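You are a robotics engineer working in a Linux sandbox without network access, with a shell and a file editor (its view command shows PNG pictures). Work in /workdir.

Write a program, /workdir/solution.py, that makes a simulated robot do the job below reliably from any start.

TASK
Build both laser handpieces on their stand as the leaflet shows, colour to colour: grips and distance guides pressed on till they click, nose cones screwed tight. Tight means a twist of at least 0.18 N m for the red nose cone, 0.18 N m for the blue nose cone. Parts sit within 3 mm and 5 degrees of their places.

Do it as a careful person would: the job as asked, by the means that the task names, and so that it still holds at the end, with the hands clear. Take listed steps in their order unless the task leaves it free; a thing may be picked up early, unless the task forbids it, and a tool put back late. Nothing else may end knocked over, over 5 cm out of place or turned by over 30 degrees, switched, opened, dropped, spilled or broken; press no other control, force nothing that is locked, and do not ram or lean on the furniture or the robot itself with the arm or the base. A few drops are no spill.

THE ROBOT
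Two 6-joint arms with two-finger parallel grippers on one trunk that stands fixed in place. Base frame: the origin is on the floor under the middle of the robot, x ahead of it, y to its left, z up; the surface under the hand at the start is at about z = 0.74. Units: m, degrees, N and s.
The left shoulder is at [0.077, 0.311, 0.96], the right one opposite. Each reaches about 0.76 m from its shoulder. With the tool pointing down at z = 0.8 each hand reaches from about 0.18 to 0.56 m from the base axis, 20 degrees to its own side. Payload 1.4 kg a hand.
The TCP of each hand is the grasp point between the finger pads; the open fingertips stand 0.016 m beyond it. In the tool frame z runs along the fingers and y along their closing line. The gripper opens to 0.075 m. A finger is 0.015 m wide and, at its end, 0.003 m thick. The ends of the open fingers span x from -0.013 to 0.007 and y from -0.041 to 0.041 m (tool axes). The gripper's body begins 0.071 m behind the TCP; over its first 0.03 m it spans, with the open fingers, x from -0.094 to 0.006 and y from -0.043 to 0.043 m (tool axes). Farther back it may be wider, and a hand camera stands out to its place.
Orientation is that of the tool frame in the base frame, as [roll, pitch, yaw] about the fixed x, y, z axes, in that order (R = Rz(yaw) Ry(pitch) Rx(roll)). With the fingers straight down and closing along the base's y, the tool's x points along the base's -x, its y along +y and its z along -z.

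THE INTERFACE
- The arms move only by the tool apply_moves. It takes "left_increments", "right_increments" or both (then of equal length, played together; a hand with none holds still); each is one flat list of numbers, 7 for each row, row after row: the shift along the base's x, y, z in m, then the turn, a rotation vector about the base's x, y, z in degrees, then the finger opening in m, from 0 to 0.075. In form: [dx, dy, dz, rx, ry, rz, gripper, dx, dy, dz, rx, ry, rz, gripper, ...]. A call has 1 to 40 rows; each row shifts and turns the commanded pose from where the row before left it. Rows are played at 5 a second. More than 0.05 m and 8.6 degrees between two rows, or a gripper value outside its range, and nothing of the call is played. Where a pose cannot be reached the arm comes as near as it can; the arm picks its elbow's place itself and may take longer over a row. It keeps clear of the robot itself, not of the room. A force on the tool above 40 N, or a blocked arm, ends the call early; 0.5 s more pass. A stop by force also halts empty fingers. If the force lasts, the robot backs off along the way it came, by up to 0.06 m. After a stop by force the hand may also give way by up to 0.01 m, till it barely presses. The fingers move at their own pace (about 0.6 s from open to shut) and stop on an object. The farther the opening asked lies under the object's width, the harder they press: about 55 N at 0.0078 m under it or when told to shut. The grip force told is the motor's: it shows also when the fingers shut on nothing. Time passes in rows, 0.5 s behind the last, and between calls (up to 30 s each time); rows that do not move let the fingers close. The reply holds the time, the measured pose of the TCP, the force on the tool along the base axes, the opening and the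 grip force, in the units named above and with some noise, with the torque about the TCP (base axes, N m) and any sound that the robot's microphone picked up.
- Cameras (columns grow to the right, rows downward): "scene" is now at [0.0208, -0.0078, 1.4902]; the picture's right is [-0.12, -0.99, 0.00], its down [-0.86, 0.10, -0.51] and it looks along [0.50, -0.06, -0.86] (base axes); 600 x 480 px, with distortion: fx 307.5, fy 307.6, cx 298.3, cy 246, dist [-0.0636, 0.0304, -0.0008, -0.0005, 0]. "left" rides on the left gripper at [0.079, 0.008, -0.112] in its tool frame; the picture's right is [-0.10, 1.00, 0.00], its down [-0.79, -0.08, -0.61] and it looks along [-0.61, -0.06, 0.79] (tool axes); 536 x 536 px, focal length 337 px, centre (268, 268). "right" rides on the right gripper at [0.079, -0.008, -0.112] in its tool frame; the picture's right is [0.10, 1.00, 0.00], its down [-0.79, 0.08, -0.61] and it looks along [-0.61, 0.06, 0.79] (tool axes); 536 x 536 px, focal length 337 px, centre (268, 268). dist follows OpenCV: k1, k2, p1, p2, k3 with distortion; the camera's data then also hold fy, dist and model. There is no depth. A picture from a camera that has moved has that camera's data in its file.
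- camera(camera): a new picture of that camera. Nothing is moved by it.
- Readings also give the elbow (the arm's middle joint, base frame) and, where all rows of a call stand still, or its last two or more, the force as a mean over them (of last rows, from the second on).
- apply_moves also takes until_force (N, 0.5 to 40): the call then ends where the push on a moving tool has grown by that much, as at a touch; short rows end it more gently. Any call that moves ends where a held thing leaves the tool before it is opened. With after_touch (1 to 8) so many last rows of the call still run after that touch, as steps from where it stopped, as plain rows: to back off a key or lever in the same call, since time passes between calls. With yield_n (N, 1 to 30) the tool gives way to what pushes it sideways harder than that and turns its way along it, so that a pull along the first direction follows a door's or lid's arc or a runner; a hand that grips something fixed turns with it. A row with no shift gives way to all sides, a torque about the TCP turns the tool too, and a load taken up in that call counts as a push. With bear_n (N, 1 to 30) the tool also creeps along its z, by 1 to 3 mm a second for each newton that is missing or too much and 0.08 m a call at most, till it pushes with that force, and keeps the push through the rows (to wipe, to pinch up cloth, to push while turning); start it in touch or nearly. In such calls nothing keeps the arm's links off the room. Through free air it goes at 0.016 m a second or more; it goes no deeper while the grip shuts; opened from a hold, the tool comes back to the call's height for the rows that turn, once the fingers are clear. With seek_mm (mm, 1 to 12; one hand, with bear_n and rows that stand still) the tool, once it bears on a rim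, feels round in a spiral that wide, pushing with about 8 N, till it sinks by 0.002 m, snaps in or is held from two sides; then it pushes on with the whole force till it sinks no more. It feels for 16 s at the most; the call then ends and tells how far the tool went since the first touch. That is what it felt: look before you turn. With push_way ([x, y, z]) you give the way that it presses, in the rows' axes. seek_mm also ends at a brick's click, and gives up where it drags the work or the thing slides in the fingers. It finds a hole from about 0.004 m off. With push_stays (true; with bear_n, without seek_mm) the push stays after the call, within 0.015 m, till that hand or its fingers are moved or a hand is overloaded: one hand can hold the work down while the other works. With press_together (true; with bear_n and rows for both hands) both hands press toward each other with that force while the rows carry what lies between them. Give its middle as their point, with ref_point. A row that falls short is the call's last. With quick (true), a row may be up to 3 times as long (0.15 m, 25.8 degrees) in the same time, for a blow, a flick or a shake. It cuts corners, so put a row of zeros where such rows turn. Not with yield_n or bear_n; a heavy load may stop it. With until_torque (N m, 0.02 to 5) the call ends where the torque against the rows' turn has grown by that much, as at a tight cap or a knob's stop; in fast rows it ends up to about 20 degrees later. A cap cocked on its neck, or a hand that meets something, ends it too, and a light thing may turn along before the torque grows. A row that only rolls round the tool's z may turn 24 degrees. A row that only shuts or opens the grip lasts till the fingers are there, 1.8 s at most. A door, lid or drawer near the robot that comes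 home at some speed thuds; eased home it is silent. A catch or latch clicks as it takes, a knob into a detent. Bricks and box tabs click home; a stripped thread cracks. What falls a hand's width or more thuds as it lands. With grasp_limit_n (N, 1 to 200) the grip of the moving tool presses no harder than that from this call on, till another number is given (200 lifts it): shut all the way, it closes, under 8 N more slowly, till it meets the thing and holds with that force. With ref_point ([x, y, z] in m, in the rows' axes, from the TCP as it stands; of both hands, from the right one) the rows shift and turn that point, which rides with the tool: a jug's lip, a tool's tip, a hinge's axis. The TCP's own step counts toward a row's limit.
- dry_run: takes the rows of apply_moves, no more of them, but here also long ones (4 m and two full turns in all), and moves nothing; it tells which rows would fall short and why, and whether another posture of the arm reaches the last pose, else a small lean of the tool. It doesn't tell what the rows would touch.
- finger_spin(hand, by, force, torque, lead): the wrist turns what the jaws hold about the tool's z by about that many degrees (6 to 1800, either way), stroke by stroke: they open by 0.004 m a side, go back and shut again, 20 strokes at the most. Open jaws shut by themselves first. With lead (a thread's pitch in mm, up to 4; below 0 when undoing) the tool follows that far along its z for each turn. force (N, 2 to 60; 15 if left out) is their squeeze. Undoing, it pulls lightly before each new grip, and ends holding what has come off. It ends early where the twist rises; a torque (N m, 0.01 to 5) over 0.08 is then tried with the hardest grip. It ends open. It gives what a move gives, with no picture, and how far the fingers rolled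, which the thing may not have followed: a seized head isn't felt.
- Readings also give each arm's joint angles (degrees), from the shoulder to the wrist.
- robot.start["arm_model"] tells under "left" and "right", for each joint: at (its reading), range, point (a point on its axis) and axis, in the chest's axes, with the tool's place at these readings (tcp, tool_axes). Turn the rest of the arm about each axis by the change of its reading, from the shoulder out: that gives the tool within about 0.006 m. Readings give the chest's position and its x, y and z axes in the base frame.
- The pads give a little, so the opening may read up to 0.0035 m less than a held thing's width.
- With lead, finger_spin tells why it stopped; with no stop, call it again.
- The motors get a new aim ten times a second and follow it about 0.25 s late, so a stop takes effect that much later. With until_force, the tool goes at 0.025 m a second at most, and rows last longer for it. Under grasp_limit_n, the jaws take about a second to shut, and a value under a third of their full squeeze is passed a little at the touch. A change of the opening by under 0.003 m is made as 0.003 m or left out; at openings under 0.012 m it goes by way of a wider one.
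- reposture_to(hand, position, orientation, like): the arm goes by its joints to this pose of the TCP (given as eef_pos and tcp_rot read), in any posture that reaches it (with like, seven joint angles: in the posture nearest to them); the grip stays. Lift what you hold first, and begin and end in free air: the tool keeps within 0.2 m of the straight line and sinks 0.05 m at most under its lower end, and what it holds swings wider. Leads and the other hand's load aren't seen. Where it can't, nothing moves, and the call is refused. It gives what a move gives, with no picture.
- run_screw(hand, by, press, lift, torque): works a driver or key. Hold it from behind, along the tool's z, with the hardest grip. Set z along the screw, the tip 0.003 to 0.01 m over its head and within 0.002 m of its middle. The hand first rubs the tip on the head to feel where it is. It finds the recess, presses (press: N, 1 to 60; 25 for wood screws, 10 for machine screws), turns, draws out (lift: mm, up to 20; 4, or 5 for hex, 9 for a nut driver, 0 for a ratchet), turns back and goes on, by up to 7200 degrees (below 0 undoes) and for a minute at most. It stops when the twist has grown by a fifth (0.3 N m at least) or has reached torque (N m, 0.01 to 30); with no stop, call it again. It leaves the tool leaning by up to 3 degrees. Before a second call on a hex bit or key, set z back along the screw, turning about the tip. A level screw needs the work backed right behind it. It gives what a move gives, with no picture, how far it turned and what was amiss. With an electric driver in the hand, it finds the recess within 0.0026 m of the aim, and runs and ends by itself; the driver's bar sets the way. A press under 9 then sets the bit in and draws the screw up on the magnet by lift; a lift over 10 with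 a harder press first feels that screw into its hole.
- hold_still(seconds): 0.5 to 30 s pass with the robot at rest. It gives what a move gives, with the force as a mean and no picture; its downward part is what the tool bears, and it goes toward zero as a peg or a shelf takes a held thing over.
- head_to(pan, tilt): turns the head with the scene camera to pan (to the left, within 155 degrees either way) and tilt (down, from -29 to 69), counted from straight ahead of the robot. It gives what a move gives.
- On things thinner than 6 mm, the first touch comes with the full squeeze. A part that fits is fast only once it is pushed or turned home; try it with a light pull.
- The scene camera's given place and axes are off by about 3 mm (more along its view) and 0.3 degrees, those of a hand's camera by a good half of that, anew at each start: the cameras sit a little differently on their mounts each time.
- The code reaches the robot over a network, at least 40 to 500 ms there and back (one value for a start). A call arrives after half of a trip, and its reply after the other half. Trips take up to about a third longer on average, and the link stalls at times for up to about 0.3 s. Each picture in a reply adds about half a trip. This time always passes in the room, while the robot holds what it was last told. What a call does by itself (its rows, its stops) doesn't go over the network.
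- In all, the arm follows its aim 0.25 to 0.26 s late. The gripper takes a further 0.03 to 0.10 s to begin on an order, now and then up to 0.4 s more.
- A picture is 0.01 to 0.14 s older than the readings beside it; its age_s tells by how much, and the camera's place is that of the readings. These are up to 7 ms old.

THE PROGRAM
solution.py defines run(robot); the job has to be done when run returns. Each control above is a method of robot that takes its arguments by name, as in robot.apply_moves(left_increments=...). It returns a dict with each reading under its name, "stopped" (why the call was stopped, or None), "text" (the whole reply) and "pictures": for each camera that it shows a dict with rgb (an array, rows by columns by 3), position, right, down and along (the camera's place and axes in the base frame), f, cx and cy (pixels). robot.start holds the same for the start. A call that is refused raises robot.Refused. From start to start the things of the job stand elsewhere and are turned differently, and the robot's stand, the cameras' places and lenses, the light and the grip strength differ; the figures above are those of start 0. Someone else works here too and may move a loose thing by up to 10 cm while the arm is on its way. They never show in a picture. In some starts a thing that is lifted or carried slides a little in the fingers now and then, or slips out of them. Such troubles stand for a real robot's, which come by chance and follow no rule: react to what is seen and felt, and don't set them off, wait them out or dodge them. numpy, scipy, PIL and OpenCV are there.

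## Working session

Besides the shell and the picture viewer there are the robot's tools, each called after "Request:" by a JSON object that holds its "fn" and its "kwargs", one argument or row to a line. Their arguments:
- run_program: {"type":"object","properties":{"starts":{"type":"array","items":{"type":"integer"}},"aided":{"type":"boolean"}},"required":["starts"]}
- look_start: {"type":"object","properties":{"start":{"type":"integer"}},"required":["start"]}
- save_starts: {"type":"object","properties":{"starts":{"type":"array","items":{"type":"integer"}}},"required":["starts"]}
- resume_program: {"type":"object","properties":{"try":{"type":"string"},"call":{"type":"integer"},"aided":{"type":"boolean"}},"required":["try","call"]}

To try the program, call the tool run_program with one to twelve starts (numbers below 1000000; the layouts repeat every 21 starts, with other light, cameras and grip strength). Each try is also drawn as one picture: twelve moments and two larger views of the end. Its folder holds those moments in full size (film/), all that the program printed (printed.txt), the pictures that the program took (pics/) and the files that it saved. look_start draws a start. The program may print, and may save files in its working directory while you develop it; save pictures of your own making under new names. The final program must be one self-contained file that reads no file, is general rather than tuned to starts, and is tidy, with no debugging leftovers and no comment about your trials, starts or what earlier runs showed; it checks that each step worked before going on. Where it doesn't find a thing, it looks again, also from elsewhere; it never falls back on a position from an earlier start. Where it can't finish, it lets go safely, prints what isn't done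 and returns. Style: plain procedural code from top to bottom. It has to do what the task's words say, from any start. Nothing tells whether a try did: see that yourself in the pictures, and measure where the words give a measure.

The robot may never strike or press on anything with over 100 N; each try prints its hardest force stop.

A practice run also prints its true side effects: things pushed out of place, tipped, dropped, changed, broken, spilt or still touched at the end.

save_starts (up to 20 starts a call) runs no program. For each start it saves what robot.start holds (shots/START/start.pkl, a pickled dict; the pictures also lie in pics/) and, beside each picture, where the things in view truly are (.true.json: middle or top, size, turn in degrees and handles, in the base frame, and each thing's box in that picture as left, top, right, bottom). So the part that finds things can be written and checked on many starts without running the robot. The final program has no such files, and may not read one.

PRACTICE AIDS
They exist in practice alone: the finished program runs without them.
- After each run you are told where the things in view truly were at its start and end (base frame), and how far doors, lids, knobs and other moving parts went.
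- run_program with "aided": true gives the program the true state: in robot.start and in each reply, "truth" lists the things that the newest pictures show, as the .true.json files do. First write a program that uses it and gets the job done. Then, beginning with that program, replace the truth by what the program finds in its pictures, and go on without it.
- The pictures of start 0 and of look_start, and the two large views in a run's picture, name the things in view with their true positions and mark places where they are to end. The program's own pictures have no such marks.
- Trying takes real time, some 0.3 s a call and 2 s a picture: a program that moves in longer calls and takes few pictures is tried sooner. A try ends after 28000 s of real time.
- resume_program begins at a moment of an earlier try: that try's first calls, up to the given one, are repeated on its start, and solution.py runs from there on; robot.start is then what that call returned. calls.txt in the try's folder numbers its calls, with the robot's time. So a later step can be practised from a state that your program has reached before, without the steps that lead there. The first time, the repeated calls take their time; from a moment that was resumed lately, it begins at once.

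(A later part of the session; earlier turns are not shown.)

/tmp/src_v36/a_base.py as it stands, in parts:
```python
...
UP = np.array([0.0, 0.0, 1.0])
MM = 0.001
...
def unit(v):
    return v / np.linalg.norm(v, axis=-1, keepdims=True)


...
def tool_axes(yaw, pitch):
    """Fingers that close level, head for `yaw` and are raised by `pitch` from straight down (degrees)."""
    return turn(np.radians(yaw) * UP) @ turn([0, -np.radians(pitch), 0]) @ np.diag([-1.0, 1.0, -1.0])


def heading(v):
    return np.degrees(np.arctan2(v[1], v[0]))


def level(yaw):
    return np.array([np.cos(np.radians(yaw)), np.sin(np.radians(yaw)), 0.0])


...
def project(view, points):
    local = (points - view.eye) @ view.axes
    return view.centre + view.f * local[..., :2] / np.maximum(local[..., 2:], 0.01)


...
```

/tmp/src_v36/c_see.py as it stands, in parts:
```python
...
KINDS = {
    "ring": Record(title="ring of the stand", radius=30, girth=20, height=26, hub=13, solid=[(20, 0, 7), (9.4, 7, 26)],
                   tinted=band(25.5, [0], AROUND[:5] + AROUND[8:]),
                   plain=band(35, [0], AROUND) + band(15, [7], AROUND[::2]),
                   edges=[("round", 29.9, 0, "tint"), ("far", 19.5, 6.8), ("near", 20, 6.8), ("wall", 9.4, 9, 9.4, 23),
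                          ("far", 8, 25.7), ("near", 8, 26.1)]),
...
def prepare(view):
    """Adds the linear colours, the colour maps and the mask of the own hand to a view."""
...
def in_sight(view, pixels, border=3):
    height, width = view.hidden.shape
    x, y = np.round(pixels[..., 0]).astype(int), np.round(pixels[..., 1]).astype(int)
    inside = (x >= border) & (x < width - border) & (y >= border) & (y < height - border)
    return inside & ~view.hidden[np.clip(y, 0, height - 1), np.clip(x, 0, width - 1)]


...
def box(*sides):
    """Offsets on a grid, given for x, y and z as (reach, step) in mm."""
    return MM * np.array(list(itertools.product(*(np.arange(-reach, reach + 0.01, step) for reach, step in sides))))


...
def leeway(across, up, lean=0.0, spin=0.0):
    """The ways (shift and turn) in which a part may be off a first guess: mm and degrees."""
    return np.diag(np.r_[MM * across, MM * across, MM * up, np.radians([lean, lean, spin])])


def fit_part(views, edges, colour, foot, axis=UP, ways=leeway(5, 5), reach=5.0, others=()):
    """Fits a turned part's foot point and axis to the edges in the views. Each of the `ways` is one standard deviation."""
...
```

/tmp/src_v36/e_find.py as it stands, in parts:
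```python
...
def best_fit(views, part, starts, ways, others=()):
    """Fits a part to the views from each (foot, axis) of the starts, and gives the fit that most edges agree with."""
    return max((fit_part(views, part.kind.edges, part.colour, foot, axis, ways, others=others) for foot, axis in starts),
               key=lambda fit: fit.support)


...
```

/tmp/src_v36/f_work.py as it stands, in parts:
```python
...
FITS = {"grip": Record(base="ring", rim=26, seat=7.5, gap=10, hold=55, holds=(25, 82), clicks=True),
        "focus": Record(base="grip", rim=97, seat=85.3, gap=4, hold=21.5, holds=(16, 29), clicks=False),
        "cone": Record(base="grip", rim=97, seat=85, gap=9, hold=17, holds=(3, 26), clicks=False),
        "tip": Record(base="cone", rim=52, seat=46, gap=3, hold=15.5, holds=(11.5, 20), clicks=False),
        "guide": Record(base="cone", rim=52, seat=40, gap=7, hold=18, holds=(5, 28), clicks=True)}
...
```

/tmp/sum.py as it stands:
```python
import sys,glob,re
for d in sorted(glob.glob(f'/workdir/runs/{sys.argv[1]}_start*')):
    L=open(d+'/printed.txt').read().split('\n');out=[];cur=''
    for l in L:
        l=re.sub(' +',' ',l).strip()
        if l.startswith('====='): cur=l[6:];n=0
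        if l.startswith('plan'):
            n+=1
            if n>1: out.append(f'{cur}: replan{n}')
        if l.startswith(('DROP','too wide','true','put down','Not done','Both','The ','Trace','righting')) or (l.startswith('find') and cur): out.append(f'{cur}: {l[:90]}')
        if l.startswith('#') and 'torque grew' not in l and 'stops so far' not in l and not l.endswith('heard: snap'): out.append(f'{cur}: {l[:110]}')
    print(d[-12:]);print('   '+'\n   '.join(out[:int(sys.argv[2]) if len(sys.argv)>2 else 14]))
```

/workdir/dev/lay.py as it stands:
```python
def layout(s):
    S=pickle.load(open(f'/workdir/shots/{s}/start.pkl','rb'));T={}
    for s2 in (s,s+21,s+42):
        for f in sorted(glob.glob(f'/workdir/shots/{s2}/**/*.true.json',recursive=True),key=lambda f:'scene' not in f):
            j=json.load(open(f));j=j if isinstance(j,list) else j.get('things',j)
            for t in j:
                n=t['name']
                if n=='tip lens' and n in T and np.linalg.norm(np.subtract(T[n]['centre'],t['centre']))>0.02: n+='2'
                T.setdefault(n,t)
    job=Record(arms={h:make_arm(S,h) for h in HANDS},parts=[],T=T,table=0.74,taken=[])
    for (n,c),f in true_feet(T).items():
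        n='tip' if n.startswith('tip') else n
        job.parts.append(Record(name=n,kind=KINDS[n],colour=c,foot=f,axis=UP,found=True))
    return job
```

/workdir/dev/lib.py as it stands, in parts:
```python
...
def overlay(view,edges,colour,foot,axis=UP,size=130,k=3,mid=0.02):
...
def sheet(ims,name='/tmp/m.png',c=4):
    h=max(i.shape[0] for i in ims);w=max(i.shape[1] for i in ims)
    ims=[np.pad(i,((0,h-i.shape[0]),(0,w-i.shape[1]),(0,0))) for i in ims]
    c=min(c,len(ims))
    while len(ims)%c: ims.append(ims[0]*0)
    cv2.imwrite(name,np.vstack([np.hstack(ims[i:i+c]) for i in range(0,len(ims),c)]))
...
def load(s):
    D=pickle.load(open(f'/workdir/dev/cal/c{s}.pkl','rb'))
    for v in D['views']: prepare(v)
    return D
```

```bash
cd /workdir && cat /tmp/t5.py /tmp/ls.py /tmp/v2.py /tmp/fa.py; ls runs | tail -8
```

```text
exec(open('/workdir/dev/lib.py').read())
def note(*a): pass
for spec in sys.argv[1:]:
    run,n,c=spec.split(':')
    L=pickle.load(open(f'/workdir/runs/{run}/log.pkl','rb'));V=L['pics'][14:];done=0
    for i in range(len(V)-2):
        vs=V[i:i+3];t=vs[2].T[NAMES[n]%c];cen=np.array(t['centre'])
        if any(v.held is not None for v in vs) or t['tilt'] in (0,90,106,180) or t['tilt']<10: continue
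        if max(np.linalg.norm(np.cross(v.tool_axes[:,2],cen-v.tool)) for v in vs)>0.06 or min(np.linalg.norm(a.tool-b.tool) for a,b in itertools.combinations(vs,2))<0.03: continue
        if min(np.linalg.norm(cen-v.tool) for v in vs)<0.1: continue
        job=Record(table=0.74,parts=[Record(name=a,kind=KINDS[a],colour=b,foot=f,axis=UP,found=f is not None and (a,b)!=(n,c),mounted=a=='ring') for a,b,f in vs[0].parts])
        part=part_of(job,n,c);vs=[prepare(v) for v in vs]
        for way in('fallen','leaning'):
            t0=time.time();F=candidates(job,vs,part,way)
            print(run,i+14,n,c,way,cen,t['tilt'],'%.0fs'%(time.time()-t0),[(round(np.degrees(np.arccos(f.axis[2]))),((f.foot+f.axis*part.kind.height*MM/2-cen)*1000).round().tolist(),round(float(f.share),2),round(float(f.score),2),int(f.support)) for f in F[:1]+[f for f in F if f.axis@F[0].axis<0.7][:1]],flush=True)
        done+=1
        if done>=3: break
exec(open('/workdir/dev/lib.py').read())
L=pickle.load(open(glob.glob('/workdir/runs/'+sys.argv[1])[0]+'/log.pkl','rb'))
print(' '.join(f"{i}:{v.tag[:2]}{'' if v.held is None else '*'+v.held.colour[0]}" for i,v in enumerate(L['pics'])))
exec(open('/workdir/dev/lib.py').read())
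ims=[]
for a in sys.argv[1:]:
    run,idx=a.split(':')
    L=pickle.load(open(glob.glob('/workdir/runs/'+run)[0]+'/log.pkl','rb'));print(run,len(L['pics']))
    for i in idx.split(','):
        v=L['pics'][int(i)];im=v.rgb[...,::-1].copy();cv2.putText(im,f'{run} {i} c{v.call} {v.tag}',(5,20),0,0.6,(0,255,255),2);ims.append(im)
sheet(ims,c=3)
exec(open('/workdir/dev/lib.py').read())
def note(*a): pass
for s in map(int,sys.argv[1:]):
    D=load(s)
    if s==int(sys.argv[1]): print(D.keys())
    job=Record(table=0.74,parts=[Record(name=name, kind=kind, colour="gold" if name == "tip" else colour, foot=None, axis=UP,mounted=name == "ring", base=None) for name, kind in KINDS.items() for colour in ("red", "blue")])
    t0=time.time();ok=[find(job,D['views'],p) for p in job.parts]
    exec(open('/workdir/dev/lay.py').read());L=layout(s)
    err=[min(np.linalg.norm(p.foot-q.foot) for q in L.parts if q.name==p.name and q.colour==p.colour)*1000 if p.foot is not None else -1 for p in job.parts]
    print(s,sum(ok),'%.0fs'%(time.time()-t0),np.round(err))
035_start132
035_start133
036_start129
036_start130
036_start134
036_start135
036_start136
036_start137
```

```bash
cd /workdir && python3 /tmp/ls.py 036_start135 | tr ' ' '\n' | tail -n +100 | head -90 | tr '\n' ' '; grep -n 'loose' runs/036_start135/printed.txt | tail -22 | cut -c1-80
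```

```text
99:co 100:co 101:co 102:co 103:co 104:co 105:co 106:co 107:co 108:co*b 109:co*b 110:co 111:co 112:co 113:co 114:co 115:co 116:co 117:co 118:co 119:co 120:co 121:co 122:co 123:co 124:co 125:co 126:co 127:co 128:co 129:co 130:co 131:co 132:co 133:co 134:co 135:co 136:co 137:co 138:co 139:co 140:co 141:co 142:co 143:co 144:co 145:co 146:co 147:co 148:co 149:co 150:co 151:co 152:co 153:co 154:co 155:co 156:co 157:co 158:co 159:co 160:co 161:co 162:co 163:co 164:co 165:co 166:co 167:co 168:co 169:co 170:co 171:co 172:co 173:co 174:co 175:co 176:co 177:co 178:co 179:co 180:co 181:co 182:co 183:co 184:co 185:co 186:co 187:co 188:co 425:loose [-0.54 -1.06  0.1 ] 0.49 0.14
427:loose [ 0.97  0.11 -0.52] 0.34 0.46
444:loose [-0.72 -0.85  0.04] 0.48 0.19
446:loose [ 1.11 -0.09 -0.43] 0.35 0.46
458:loose [-0.4  -0.89  0.12] 0.51 0.18
460:loose [ 0.73  0.37 -0.47] 0.34 0.46
484:loose [-0.64 -0.77  0.04] 0.51 0.18
486:loose [ 0.96  0.23 -0.46] 0.36 0.46
503:loose [-0.68 -1.05  0.03] 0.51 0.15
505:loose [ 0.86  0.06 -0.54] 0.35 0.46
517:loose [-0.56 -0.71  0.05] 0.51 0.16
519:loose [ 1.5   0.26 -0.44] 0.35 0.46
556:loose [-0.8  -0.89  0.12] 0.49 0.19
558:loose [ 1.22  0.04 -0.4 ] 0.36 0.46
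595:loose [-0.42 -1.38 -0.  ] 0.49 0.13
597:loose [ 0.6   0.39 -0.58] 0.34 0.46
609:loose [-0.81 -0.54  0.07] 0.51 0.17
611:loose [ 1.17  0.02 -0.43] 0.36 0.46
643:loose [-0.75 -0.07  0.11] 0.48 0.18
645:loose [ 1.31  0.34 -0.31] 0.35 0.46
662:loose [-0.66 -0.34  0.13] 0.50 0.17
664:loose [ 1.47  0.03 -0.49] 0.38 0.46
```

```bash
cd /workdir && cat > /tmp/o1.py <<'E'
exec(open('/workdir/dev/lib.py').read())
L=pickle.load(open('/workdir/runs/036_start135/log.pkl','rb'))
ims=[]
for i in range(128,140):
    v=prepare(L['pics'][i]);f=[p[2] for p in v.parts if p[0]=='cone' and p[1]=='blue'][0]
    ims.append(overlay(v,KINDS['cone'].edges,'blue',f,size=150,k=2))
sheet(ims,c=4)
E
python3 /tmp/o1.py
```

```text
(no output)
```

View /tmp/m.png

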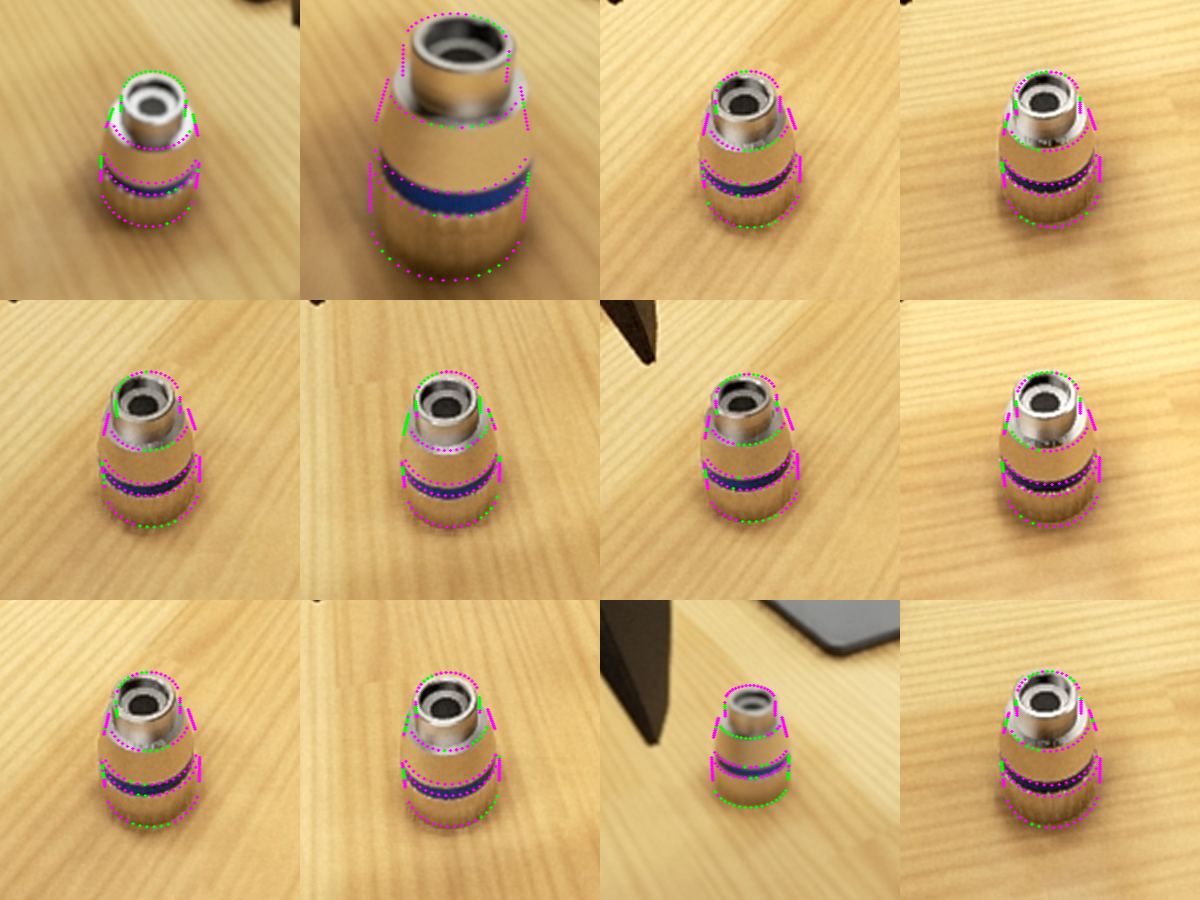

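```bash
cd /workdir && cat > /tmp/st.py <<'E'
import glob,re,collections
import numpy as np
R=collections.defaultdict(list)
for f in sorted(glob.glob('/workdir/runs/0[23]?_start*/printed.txt')):
    cur=''
    for l in open(f):
        if l.startswith('====='): cur=l.split()[1]
        if l.startswith(('loose','held')):
            n=[float(x) for x in re.findall(r'-?\d+\.?\d*(?:e-?\d+)?',l)]
            if l.startswith('loose') and len(n)==5: R['loose',cur].append((n[3],n[4],round(np.hypot(n[0],n[1]),1),f[14:26]))
            if l.startswith('held') and len(n)==6: R['held',cur].append((n[4],n[5],round(np.hypot(n[0],n[2]),1),f[14:26]))
for k,v in sorted(R.items()):
    v=[x for x in v if x[3]!='036_start135']
    print(k,len(v),np.percentile([x[0] for x in v],[5,25,50]),' '.join('%.2f/%.2f/%.0f'%x[:3] for x in sorted(v)[:14] if x[0]<0.56))
E
python3 /tmp/st.py
cat > /tmp/o2.py <<'E'
exec(open('/workdir/dev/lib.py').read())
L=pickle.load(open('/workdir/runs/036_start135/log.pkl','rb'))
E0=KINDS['cone'].edges
vs=[prepare(L['pics'][i]) for i in (130,131,132,133,135)]
f=[p[2] for p in L['pics'][129].parts if p[0]=='cone' and p[1]=='blue'][0]
fit=fit_part(vs,E0,'blue',f);print(fit.foot,fit.share)
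v=prepare(L['pics'][129]);f1=fit_part([v],E0,'blue',f,UP,leeway(3,0.5));print(f1.foot,f1.share)
ims=[]
for w,ft in ((v,f1.foot),(vs[0],fit.foot),(vs[2],fit.foot)):
  for z in (52,46):
    k=12;x,y=np.meshgrid(np.arange(-16,16,1/k),np.arange(16,-16,-1/k))
    fr=unit((ft-w.eye)*[1,1,0]);ac=np.cross(fr,UP)
    px=project(w,ft+MM*(x[...,None]*ac+y[...,None]*fr+z*UP)).astype(np.float32)
    im=cv2.remap(w.rgb,px,None,cv2.INTER_CUBIC)[...,::-1].copy()
    for r in (5,9,12): cv2.circle(im,(16*k,16*k),r*k,(0,255,0),1)
    ims.append(im)
sheet(ims,c=2)
E
python3 /tmp/o2.py
```

```text
('held', 'cone') 205 [0.624 0.84  0.89 ] 0.31/39.00/6 0.50/39.00/0 0.53/39.00/1 0.54/39.00/26
('held', 'focus') 228 [0.55 0.75 0.85] 0.37/105.00/14 0.38/105.00/25 0.45/105.00/0 0.46/105.00/0 0.48/105.00/0 0.48/105.00/0 0.49/105.00/1 0.50/105.00/0 0.50/105.00/2 0.51/9.00/2 0.52/9.00/2 0.55/9.00/0 0.55/9.00/0
('held', 'grip') 240 [0.66 0.78 0.84] 0.51/39.00/1 0.54/39.00/0 0.55/39.00/0 0.55/39.00/1
('held', 'guide') 184 [0.5615 0.64   0.78  ] 0.45/39.00/0 0.48/39.00/2 0.51/39.00/2 0.52/105.00/18 0.53/39.00/0 0.53/39.00/1 0.54/39.00/0 0.55/39.00/2
('held', 'tip') 150 [0.75 0.89 0.94] 0.47/39.00/1 0.47/39.00/2
('loose', 'cone') 269 [0.488 0.65  0.74 ] 0.01/0.00/1 0.04/0.00/1 0.04/0.00/3 0.08/0.00/1 0.09/0.00/3 0.10/0.15/14 0.12/0.15/12 0.24/0.43/15 0.35/0.52/1 0.38/0.46/6 0.39/0.61/3 0.40/0.26/0 0.41/0.46/3 0.48/0.46/1
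('loose', 'focus') 265 [0.65 0.79 0.87] 0.00/0.00/0 0.01/0.00/0 0.04/0.00/2 0.18/0.77/2 0.24/0.07/15 0.39/0.77/0 0.45/0.77/2 0.51/0.66/0
('loose', 'grip') 268 [0.647 0.75  0.83 ] 0.16/0.07/11 0.55/0.34/0
('loose', 'guide') 146 [0.51  0.69  0.885] 0.38/0.24/13 0.38/0.55/1 0.46/0.56/1 0.49/0.51/0 0.50/0.57/0 0.50/0.60/1 0.51/0.53/0 0.51/0.55/3 0.51/0.58/1 0.52/0.56/1 0.52/0.59/0 0.53/0.59/1 0.54/0.58/1 0.54/0.58/1
('loose', 'tip') 166 [0.55 0.79 0.86] 0.01/0.00/0 0.34/0.72/1 0.36/0.14/2 0.36/0.49/1 0.41/0.67/10 0.41/0.75/3 0.45/0.13/1 0.46/0.24/1 0.54/0.71/4
[0.28 0.04 0.74] 0.558166
[0.28 0.04 0.74] 0.34186453
```

View /tmp/m.png

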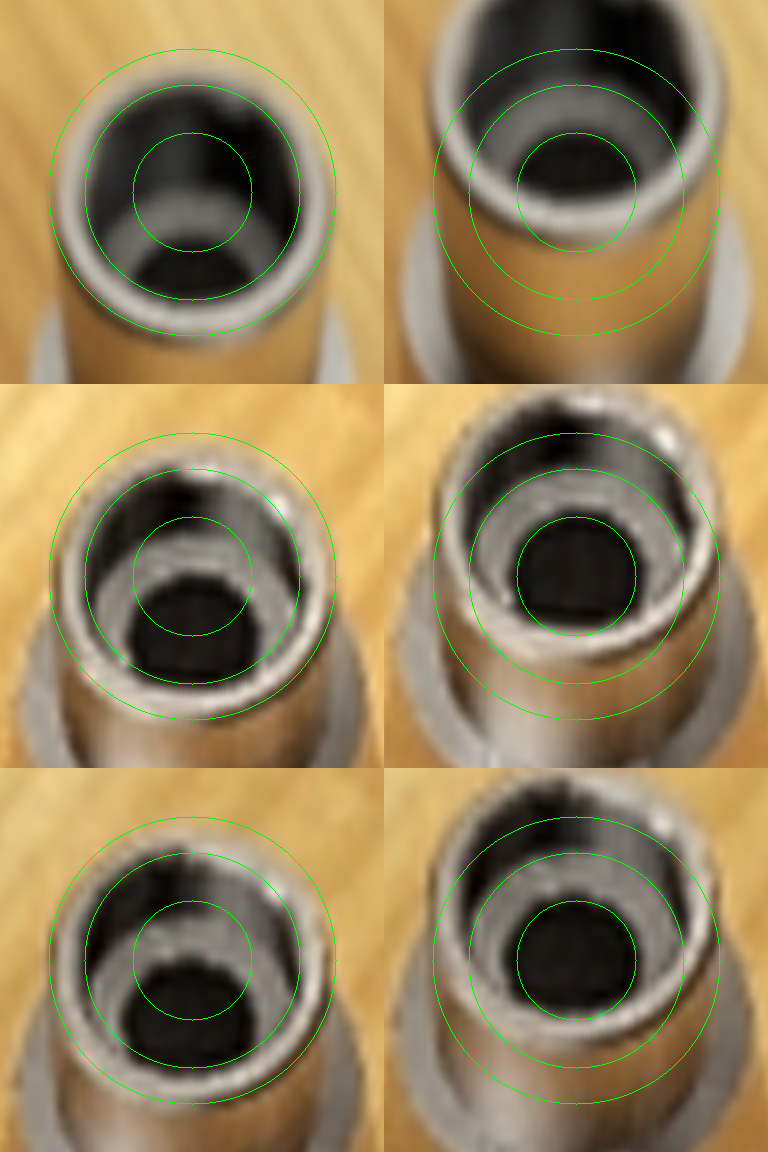

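```bash
cd /workdir && cat > /tmp/o3.py <<'E'
exec(open('/workdir/dev/lib.py').read())
E0=KINDS['cone'].edges;E1=E0+[("round",9.2,52)];E2=E1+[("far",5.5,46)]
L=pickle.load(open('/workdir/runs/036_start135/log.pkl','rb'))
f=[p[2] for p in L['pics'][129].parts if p[0]=='cone' and p[1]=='blue'][0]
for i in (128,129,130,131,133,138):
    v=prepare(L['pics'][i]);print(i,[('%.2f'%x.share,((x.foot-f)*1000).round(1)) for x in [fit_part([v],E,'blue',f,UP,leeway(3,0.5)) for E in (E0,E1,E2)]])
R={}
for d in sorted(glob.glob('/workdir/runs/031_start*'))[::2]:
    L=pickle.load(open(d+'/log.pkl','rb'))
    for v in L['pics'][14:]:
        if v.tag not in('cone','tip','guide'): continue
        v=prepare(v)
        P=[Record(name=a,kind=KINDS[a],colour=b,foot=c,axis=UP) for a,b,c in v.parts if c is not None]
        if v.held is not None and v.held.name=='cone':
            ft,ax=v.tool+v.tool_axes@v.held.own,v.tool_axes@v.held.own_axis;todo=[('held',ft,ax,v.held.colour,leeway(1,3,2),[])]
        else:
            todo=[(v.tag+('*' if v.held is not None else '')+('hi' if p.foot[2]>0.8 else 'lo'),p.foot,UP,p.colour,leeway(3,0.7),[q for q in P if q is not p and not(v.held is not None and q.name==v.held.name and q.foot[2]<0.8)]) for p in P if p.name=='cone' and np.linalg.norm((p.foot-v.tool)[:2])<0.03]
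        for k,ft,ax,c,w,o in todo:
            a,b=[fit_part([v],E,c,ft,ax,w,others=o) for E in (E0,E1)]
            if a.share>0.4: R.setdefault(k,[]).append(np.r_[a.share,b.share,(b.foot-a.foot)@np.array([level(heading(ft-v.eye)),level(heading(ft-v.eye)+90),UP]).T*1000,np.degrees(np.linalg.norm(np.cross(a.axis,b.axis)))])
for k,r in R.items(): r=np.array(r);print(k,len(r),'mean',r.mean(0),'min',r[:,:2].min(0),'max',np.abs(r[:,2:]).max(0))
E
time python3 /tmp/o3.py
```

```text
128 [('0.50', array([-0.1, -0.1,  0.1])), ('0.57', array([-0.1, -0.2, -0. ])), ('0.61', array([-0.1, -0.2, -0. ]))]
129 [('0.34', array([ 1.6, -0.2, -0.5])), ('0.46', array([ 1.4, -0.6, -0.3])), ('0.48', array([ 1.4, -0.6, -0.2]))]
130 [('0.59', array([ 1. ,  1.1, -0.2])), ('0.68', array([ 0.9,  1.3, -0.3])), ('0.69', array([ 1. ,  1.3, -0.2]))]
131 [('0.53', array([ 1.3,  1.2, -0.2])), ('0.61', array([ 1.1,  1.1, -0.2])), ('0.64', array([ 1.2,  1.1, -0.2]))]
133 [('0.60', array([0.8, 1.4, 0.1])), ('0.70', array([0.9, 1.5, 0. ])), ('0.70', array([0.9, 1.5, 0.1]))]
138 [('0.46', array([ 0.7, -0.7, -0.3])), ('0.58', array([ 0.8, -0.8, -0.4])), ('0.62', array([ 0.8, -0.8, -0.4]))]
conelo 25 mean [ 0.71  0.69  0.35 -0.01 -0.43  0.  ] min [0.5  0.49] max [1.23 0.1  1.53 0.  ]
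held 36 mean [ 0.87  0.79  0.12  0.   -0.05  0.39] min [0.65 0.59] max [0.46 0.09 0.63 1.01]
conehi 31 mean [ 0.72  0.66  0.29 -0.01 -0.35  0.  ] min [0.4  0.33] max [1.4  0.24 1.06 0.  ]
tip*hi 25 mean [ 0.83  0.79  0.44  0.   -0.38  0.  ] min [0.6  0.58] max [1.91 0.11 1.46 0.  ]
tiphi 12 mean [ 0.87  0.83  0.09  0.01 -0.08  0.  ] min [0.77 0.76] max [0.31 0.04 0.21 0.  ]
guide*hi 12 mean [ 0.82  0.82  0.04  0.   -0.05  0.  ] min [0.65 0.65] max [0.18 0.01 0.2  0.  ]
real	0m9.104s
user	0m7.737s
sys	0m0.521s
```

```bash
cd /workdir && python3 /tmp/sum.py 036 40 | cut -c1-150 | awk '/start137/{p=1} p' | head -30; grep -n '===== focus' runs/036_start137/printed.txt; awk '/===== focus/{p=1} p' runs/036_start137/printed.txt | grep -v 'there\|down e' | cut -c1-130 | head -70
```

```text
036_start137
   grip blue: DROP [559.03 429.51 833.25]
   grip blue: put down [284.28 41.8 803.49] [-0. -0. 1.]
   grip blue: find grip blue [278.02 49.9 738.67] [0. 0. 1.] 0.81 547.27
   grip blue: true True [([0.273, 0.048, 0.788], -151.0, 0)]
   grip blue: replan2
   focus red: DROP [490.8 -29.69 849.82]
   focus red: find focus red [485.86 29.87 764.03] [ 0. 0. -1.] 0.74 247.10
   focus red: true True [([0.487, -0.035, 0.833], -75.0, 0)]
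   focus red: righting 5.58
   focus red: put down [311.01 -66.04 762.75] [-0.71 -0.66 -0.22]
   focus red: find focus red [317.12 -67.59 750.74] [-0.73 -0.68 0.01] 0.90 380.36
   focus red: true True [([0.302, -0.079, 0.751], 133.0, 90)]
   focus red: righting 0.04
   focus red: put down [319.04 2.13 759.07] [ 0.05 -0.06 1. ]
   focus red: find focus red [322.98 -0.79 739.68] [0. 0. 1.] 0.98 414.89
   focus red: true True [([0.317, -0.003, 0.753], -150.0, 0)]
   focus red: replan2
   focus blue: DROP [420.64 -58.17 860.42]
   focus blue: replan2
   focus blue: find focus blue [333.35 -77.93 741.21] [0. 0. 1.] 0.90 379.73
   focus blue: true True [([0.328, -0.081, 0.753], -64.0, 0)]
   focus blue: replan3
   cone blue: DROP [403.34 221.05 885.96]
   cone blue: true False [([0.388, 0.109, 0.019], -26.0, 106)]
   cone blue: true False [([0.388, 0.109, 0.019], -26.0, 106)]
   cone blue: true False [([0.388, 0.109, 0.019], -26.0, 106)]
   cone blue: true False [([0.388, 0.109, 0.019], -26.0, 106)]
   cone blue: The blue nose cone can't be found.
   cone blue: Not done: the nose cone of the blue handpiece.
95:===== focus red
197:===== focus blue
===== focus red
plan 2.33 left -43.80 -25.86 35
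route 0.02
route 0.04
loose [ 1.74 -0.07 -0.01] 0.94 0.77
loose [-0.14 -1.   -0.38] 0.89 0.77
grasp [ 0.65  0.23 -0.26]
held [-0.2  -0.19  1.91] 2.56 0.93 5
route 0.02
DROP [490.8  -29.69 849.82]
lost it
stack grip [-3. -3.  0.] 0.00 0.00
gap [0. 0. 0.] 0.00 ([0.487, -0.035], -75.0, 0, [0.82, 0.846])
route 0.02
route 0.10
route 0.09
route 0.04
route 0.04
route 0.04
find focus red [485.86  29.87 764.03] [ 0.  0. -1.] 0.74 247.10
   true True [([0.487, -0.035, 0.833], -75.0, 0)]
righting 5.58
route 0.04
route 0.09
route 0.04
loose [-0.41 -0.46  0.44] 0.73 0.77
loose [-1.64 -0.61  0.07] 0.74 0.77
   #175 stops so far: 1, the hardest at 44 N | stopped in row 2 (right hand): the force on the tool passed its limit at 44 N (the 
   #187 stops so far: 2, the hardest at 44 N | stopped in row 2 (right hand): the force on the tool passed its limit at 44 N (the 
   #198 stops so far: 3, the hardest at 44 N | stopped in row 2 (right hand): the force on the tool passed its limit at 44 N (the 
grasp [ 1.35 -1.52  9.32]
held [-0.18  0.07 -0.68] 0.02 0.93 5
held [-0.26  0.01  0.04] 0.16 0.95 5
put down [311.01 -66.04 762.75] [-0.71 -0.66 -0.22]
route 0.04
  press4 e [-191.33  -66.74  -25.56] t [-55.6   0.7] F [1.6 0.7 4. ] w 19.8
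  press2 e [-191.38  -66.44  -25.46] t [-55.6   0.8] F [-2.5  0.   2.4] w 19.8
route 0.04
route 0.09
route 0.10
route 0.10
find focus red [317.12 -67.59 750.74] [-0.73 -0.68  0.01] 0.90 380.36
   true True [([0.302, -0.079, 0.751], 133.0, 90)]
righting 0.04
route 0.03
route 0.05
route 0.05
loose [-0.3  -0.19 -0.  ] 0.91 0.77
loose [ 0.73  0.06 -0.04] 0.92 0.77
grasp [ 0.48 -0.04 -0.09]
held [-0.67 -0.07 -0.02] -0.34 0.84 5
held [-0.82 -0.02  0.11] -0.65 0.86 5
put down [319.04   2.13 759.07] [ 0.05 -0.06  1.  ]
route 0.06
  press4 e [  36.24 -137.89  -43.08] t [ 4.9 -0.3] F [-0.6  0.2  4.9] w 20.1
  press2 e [  36.58 -137.95  -42.85] t [ 4.8 -0.4] F [-1.   0.4  2.2] w 20.1
route 0.03
route 0.05
route 0.05
route 0.04
route 0.11
route 0.07
find focus red [322.98  -0.79 739.68] [0. 0. 1.] 0.98 414.89
   true True [([0.317, -0.003, 0.753], -150.0, 0)]
plan 1.67 left -48.84 -25.86 25
route 0.07
route 0.04
loose [ 1.27 -0.66 -0.31] 0.92 0.77
loose [-0.14 -0.27 -0.23] 0.85 0.77
grasp [-0.3  -0.2  -0.77]
```

```bash
cd /workdir && cat runs/03[01]_start*/printed.txt | grep '^ *down e' | python3 -c "
import sys,re
import numpy as np
R=[]
for l in sys.stdin:
    n=[float(x) for x in re.findall(r'-?\d+\.?\d*(?:e-?\d+)?',l)]
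    if len(n)==9 and n[2]>3: R.append(n)
R=np.array(R);print(len(R),np.percentile(R[:,7],[0,1,50,99,100]),np.percentile(np.linalg.norm(R[:,5:8],axis=1),[50,99,100]))"
cat runs/03[01]_start*/printed.txt | grep -c '^grasp'; cat runs/03[01]_start*/printed.txt | grep '^grasp' | python3 -c "
import sys,re
import numpy as np
R=np.array([[float(x) for x in re.findall(r'-?\d+\.?\d*(?:e-?\d+)?',l)] for l in sys.stdin]);print(np.sort(np.linalg.norm(R,axis=1))[-8:])"
awk '/===== tip/{p=1} p' runs/036_start129/printed.txt | grep -v 'there\|down e\|route' | cut -c1-130 | grep -n 'too wide\|righting\|find\|true\|grasp' | head -40
```

```text
555 [-2.6   -2.246 -0.1    2.13   6.2  ] [2.92745623 7.29974005 8.86171541]
126
[1.18308918 1.20120773 1.27577427 1.49522574 1.51423248 1.54042202
 1.57435701 2.24245401]
5:grasp [-1.04 -0.25  0.04]
15:grasp [-0.4  -0.27 -0.54]
20:find tip gold [335.61  21.29 748.85] [-0.69 -0.72  0.09] 0.61 156.40
21:   true True [([0.525, -0.215, 0.752], -90.0, 0), ([0.364, 0.018, 0.927], -53.0, 1)]
22:righting 0.00
25:grasp [0.47 0.64 0.45]
31:find tip gold [319.78   0.13 741.47] [0. 0. 1.] 0.70 187.22
32:   true True [([0.525, -0.215, 0.752], -90.0, 0), ([0.364, 0.018, 0.927], -53.0, 1)]
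36:grasp [-0.55  0.41  0.69]
43:find ring red [342.93  96.93 759.97] [0. 0. 1.] 0.55 235.42
44:   true True []
45:   true False []
46:   true False []
47:   true False []
48:find ring blue [430.47  21.36 759.27] [0. 0. 1.] 0.51 193.96
49:   true True []
50:   true False [([0.525, -0.215, 0.752], -90.0, 0), ([0.365, 0.108, 0.906], -95.0, 19)]
52:   true False [([0.525, -0.215, 0.752], -90.0, 0), ([0.365, 0.108, 0.906], -95.0, 19)]
53:   true False [([0.525, -0.215, 0.752], -90.0, 0), ([0.365, 0.108, 0.906], -95.0, 19)]
54:   true False [([0.525, -0.215, 0.752], -90.0, 0), ([0.365, 0.108, 0.906], -95.0, 19)]
55:find tip gold [637.66 422.05 741.51] [0. 0. 1.] 0.76 135.33
56:   true True [([0.525, -0.215, 0.752], -90.0, 0), ([0.365, 0.108, 0.906], -95.0, 19)]
60:grasp [ 0.19 -0.25 -0.68]
79:grasp [0.54 0.33 0.64]
85:find tip gold [485.65 -13.36 747.83] [-0.8  -0.59  0.09] 0.66 177.51
86:   true True [([0.485, -0.016, 0.749], -49.0, 90), ([0.348, 0.098, 0.906], -133.0, 0)]
87:righting 1.70
88:righting 2.35
91:grasp [ 0.27 -0.27 -0.3 ]
92:too wide 15.10
93:righting 5.59
96:grasp [-2.72 -1.85  7.24]
100:find tip gold [482.66 -15.74 747.9 ] [-0.82 -0.57  0.1 ] 0.64 170.74
101:   true True [([0.482, -0.018, 0.749], -52.0, 90), ([0.347, 0.098, 0.906], -133.0, 0)]
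102:righting 4.67
105:grasp [0.48 0.59 0.34]
109:find tip gold [486.47  -7.16 747.43] [-0.54 -0.83  0.1 ] 0.59 156.52
110:   true True [([0.487, -0.011, 0.749], -36.0, 90), ([0.347, 0.098, 0.906], -133.0, 0)]
111:righting 6.91
114:grasp [-2.7  -2.15  7.57]
```

```bash
cd /workdir && cat > /tmp/o4.py <<'E'
exec(open('/workdir/dev/lib.py').read())
def note(*a): pass
R={}
for d in sorted(glob.glob('/workdir/runs/03[0-6]_start*')):
    try: L=pickle.load(open(d+'/log.pkl','rb'))
    except Exception as e: continue
    for i,v in enumerate(L['pics']):
        if v.held is None or v.held.name not in('cone','guide'): continue
        P=[Record(name=a,kind=KINDS[a],colour=b,foot=c,axis=UP) for a,b,c in v.parts if c is not None]
        base=[p for p in P if p.name==FITS[v.held.name].base and p.colour==v.held.colour][0]
        ft=v.tool+v.tool_axes@v.held.own
        if np.linalg.norm((ft-base.foot)[:2])>0.01 or ft[2]-base.foot[2]<FITS[v.held.name].rim*MM+0.004: continue
        v=prepare(v)
        held=[p for p in P if p.name==v.held.name and p.colour==v.held.colour][0];held.foot=ft;held.axis=v.tool_axes@v.held.own_axis
        ln='tip' if v.held.name=='guide' else 'focus'
        lens=min([p for p in P if p.name==ln],key=lambda p:np.linalg.norm(p.foot-base.foot))
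        fb=best_fit([v],base,[(f,UP) for f in base.foot+box((3,3),(3,3),(0,1))],leeway(3,0.7),[p for p in P if p is not base])
        seat=fb.foot+FITS[ln].seat*MM*UP
        fit=best_fit([v],lens,[(seat+h*MM*UP,UP) for h in range(0,13,3)],leeway(0.5,3),[p for p in P if p is not lens])
        R.setdefault(ln,[]).append((round(float(fit.share),2),round((fit.foot-seat)[2]*1000,1),int(fit.support),round((ft[2]-base.foot[2])*1000-FITS[v.held.name].rim),d[-12:],i))
for k,r in R.items():
    a=np.array([x[:4] for x in r]);print(k,len(r),np.percentile(a,[5,50,95],axis=0).T.tolist())
    for x in sorted(r):
        if x[0]<0.6 or abs(x[1])>1.8: print('  ',*x)
E
time python3 /tmp/o4.py | cut -c1-200 | head -70
```

```text
focus 47 [[0.0, 0.85, 1.0], [0.0, 1.2, 12.569999999999999], [0.0, 17.0, 30.39999999999999], [13.0, 17.0, 21.0]]
   0.0 0.0 0 14 031_start122 52
   0.0 0.0 0 14 033_start131 119
   0.0 0.0 0 15 031_start123 52
   0.0 0.0 0 15 032_start133 110
   0.12 12.3 1 16 033_start130 102
   0.2 1.5 2 17 033_start131 82
   0.34 4.5 9 15 031_start122 42
   0.44 3.0 5 13 031_start123 42
   0.46 3.2 12 18 031_start124 42
   0.47 2.6 14 13 031_start117 42
   0.49 12.0 5 15 036_start137 96
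   0.55 12.6 7 16 036_start129 126
   0.62 10.7 18 22 035_start128 153
   0.62 12.9 10 21 031_start126 52
   0.63 13.5 31 19 031_start127 42
   0.77 4.3 10 17 031_start124 52
   0.77 12.3 13 14 031_start121 42
   0.78 11.8 21 10 031_start120 42
   0.83 12.3 10 18 031_start119 52
   0.85 12.5 14 17 031_start116 48
   0.88 12.4 15 16 030_start114 31
   0.91 12.4 10 17 031_start125 53
   1.0 2.0 22 21 031_start116 58
tip 87 [[0.0, 0.63, 0.89], [-1.4, 0.9, 9.07], [0.0, 12.0, 50.7], [9.0, 16.0, 48.7]]
   0.0 0.0 0 7 036_start136 199
   0.0 0.0 0 8 036_start136 200
   0.0 0.0 0 8 036_start136 201
   0.0 0.0 0 9 036_start136 214
   0.0 0.0 0 9 036_start136 217
   0.0 0.0 0 9 036_start136 233
   0.0 0.0 0 10 036_start136 202
   0.0 0.0 0 10 036_start136 203
   0.0 0.0 0 10 036_start136 245
   0.0 0.0 0 10 036_start136 246
   0.0 0.0 0 10 036_start136 247
   0.0 0.0 0 10 036_start136 259
   0.0 0.0 0 10 036_start136 277
   0.0 0.0 0 11 036_start136 218
   0.0 0.0 0 11 036_start136 260
   0.0 0.0 0 11 036_start136 263
   0.0 0.0 0 11 036_start136 276
   0.0 0.0 0 12 036_start136 274
   0.36 9.6 6 18 036_start134 161
   0.41 9.1 5 16 031_start121 81
   0.42 9.0 9 18 036_start136 198
   0.44 8.4 7 6 036_start136 308
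   0.45 7.6 7 14 036_start136 304
   0.46 7.5 6 13 036_start136 216
   0.47 6.1 7 12 036_start136 289
   0.49 6.4 44 57 036_start136 294
   0.49 6.7 10 13 036_start136 305
   0.5 5.9 7 12 036_start136 291
   0.51 6.9 38 41 036_start136 204
   0.52 7.2 12 18 036_start136 288
   0.54 6.1 11 19 036_start136 161
   0.55 4.9 38 49 036_start136 249
   0.58 -1.4 15 19 031_start126 81
   0.58 6.2 11 15 036_start136 261
   0.58 6.6 7 11 036_start136 248
   0.59 6.1 14 18 031_start125 82
   0.6 6.4 6 10 036_start136 215
   0.6 7.0 12 16 036_start136 278
   0.61 -2.2 19 19 031_start120 76
   0.62 4.9 43 51 036_start136 264
   0.63 4.5 43 53 036_start136 279
   0.64 5.2 45 49 036_start136 234
   0.64 6.5 7 10 036_start136 244
   0.64 7.5 10 16 036_start136 243
   0.65 6.7 11 13 036_start136 290
real	0m34.452s
user	0m27.202s
sys	0m2.123s
```

```bash
cd /workdir && cat > /tmp/o5.py <<'E'
exec(open('/workdir/dev/lib.py').read())
def note(*a): pass
R={}
for d in sorted(glob.glob('/workdir/runs/03[0-6]_start*')):
    try: L=pickle.load(open(d+'/log.pkl','rb'))
    except Exception as e: continue
    for i,v in enumerate(L['pics']):
        if v.held is not None: continue
        P=[Record(name=a,kind=KINDS[a],colour=b,foot=c,axis=UP) for a,b,c in v.parts if c is not None]
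        for lens in [p for p in P if p.name in('tip','focus') and p.foot[2]>0.83]:
            cov='cone' if lens.name=='focus' else 'guide'
            if any(p.name==cov and np.linalg.norm(p.foot-lens.foot)<0.03 for p in P): continue
            far=np.linalg.norm(v.eye-lens.foot)
            if far<0.22 or far>0.36 or np.abs(project(v,lens.foot)-268).max()>200: continue
            v=prepare(v)
            if not in_sight(v,project(v,lens.foot+box((10,10),(10,10),(10,10)))).all(): continue
            base=min([p for p in P if p.name==FITS[lens.name].base],key=lambda p:np.linalg.norm(p.foot-lens.foot))
            fb=best_fit([v],base,[(f,UP) for f in base.foot+box((3,3),(3,3),(0,1))],leeway(3,0.7),[p for p in P if p is not base])
            seat=fb.foot+FITS[lens.name].seat*MM*UP
            fit=best_fit([v],lens,[(seat+h*MM*UP,UP) for h in range(0,13,3)],leeway(0.5,3),[p for p in P if p is not lens])
            R.setdefault(lens.name,[]).append((round(float(fit.share),2),round((fit.foot-seat)[2]*1000,1),int(fit.support),round(far*1000),round(float(fb.share),2),d[-12:],i))
for k,r in R.items():
    a=np.array([x[:4] for x in r]);print(k,len(r),np.percentile(a,[5,50,95],axis=0).T.round(2).tolist())
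    for x in sorted(r,key=lambda x:x[-2:]):
        if x[0]<0.5 or abs(x[1])>2: print('  ',*x)
E
time python3 /tmp/o5.py | cut -c1-200 | head -70
```

```text
focus 115 [[0.75, 0.92, 0.98], [0.07, 0.7, 1.3], [69.0, 86.0, 104.0], [233.7, 279.0, 348.2]]
   0.51 13.8 41 326 0.88 032_start133 99
   0.49 12.9 36 330 0.83 032_start133 100
   0.29 -0.1 29 288 0.82 036_start129 56
   0.41 -0.1 35 293 0.92 036_start137 72
tip 22 [[0.3, 0.76, 1.0], [-1.08, -0.05, 11.44], [15.35, 43.5, 58.95], [233.35, 273.0, 331.0]]
   0.66 2.8 43 232 0.85 031_start116 77
   0.44 -1.6 25 289 0.74 036_start129 147
   0.44 -1.1 26 290 0.64 036_start129 275
   0.17 14.2 13 240 0.88 036_start129 277
   0.45 11.5 40 233 0.79 036_start129 279
   0.35 2.1 22 292 0.85 036_start129 280
   1.0 3.0 15 271 0.91 036_start130 148
   0.63 10.3 56 274 0.94 036_start134 134
   0.48 1.7 31 331 0.68 036_start136 142
   0.3 8.3 26 242 0.69 036_start136 143
   0.85 5.9 28 358 0.81 036_start136 185
real	0m32.602s
user	0m31.441s
sys	0m1.072s
```

```bash
cd /workdir && grep -c 'press32' runs/0[23]*_start*/printed.txt | grep -v ':0' ; for f in 20 23 26 29 30; do echo $f $(cat runs/03[01]*_start*/printed.txt | grep -c "press$f "); done; cat runs/03[01]*_start*/printed.txt | grep -A1 'heard: snap' | grep -o 'press[0-9]*' | sort | uniq -c
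```

```text
runs/027_start102/printed.txt:1
runs/027_start105/printed.txt:1
runs/036_start136/printed.txt:46
20 1
23 0
26 0
29 0
30 0
     19 press14
     29 press17
      1 press20
      1 press5
```

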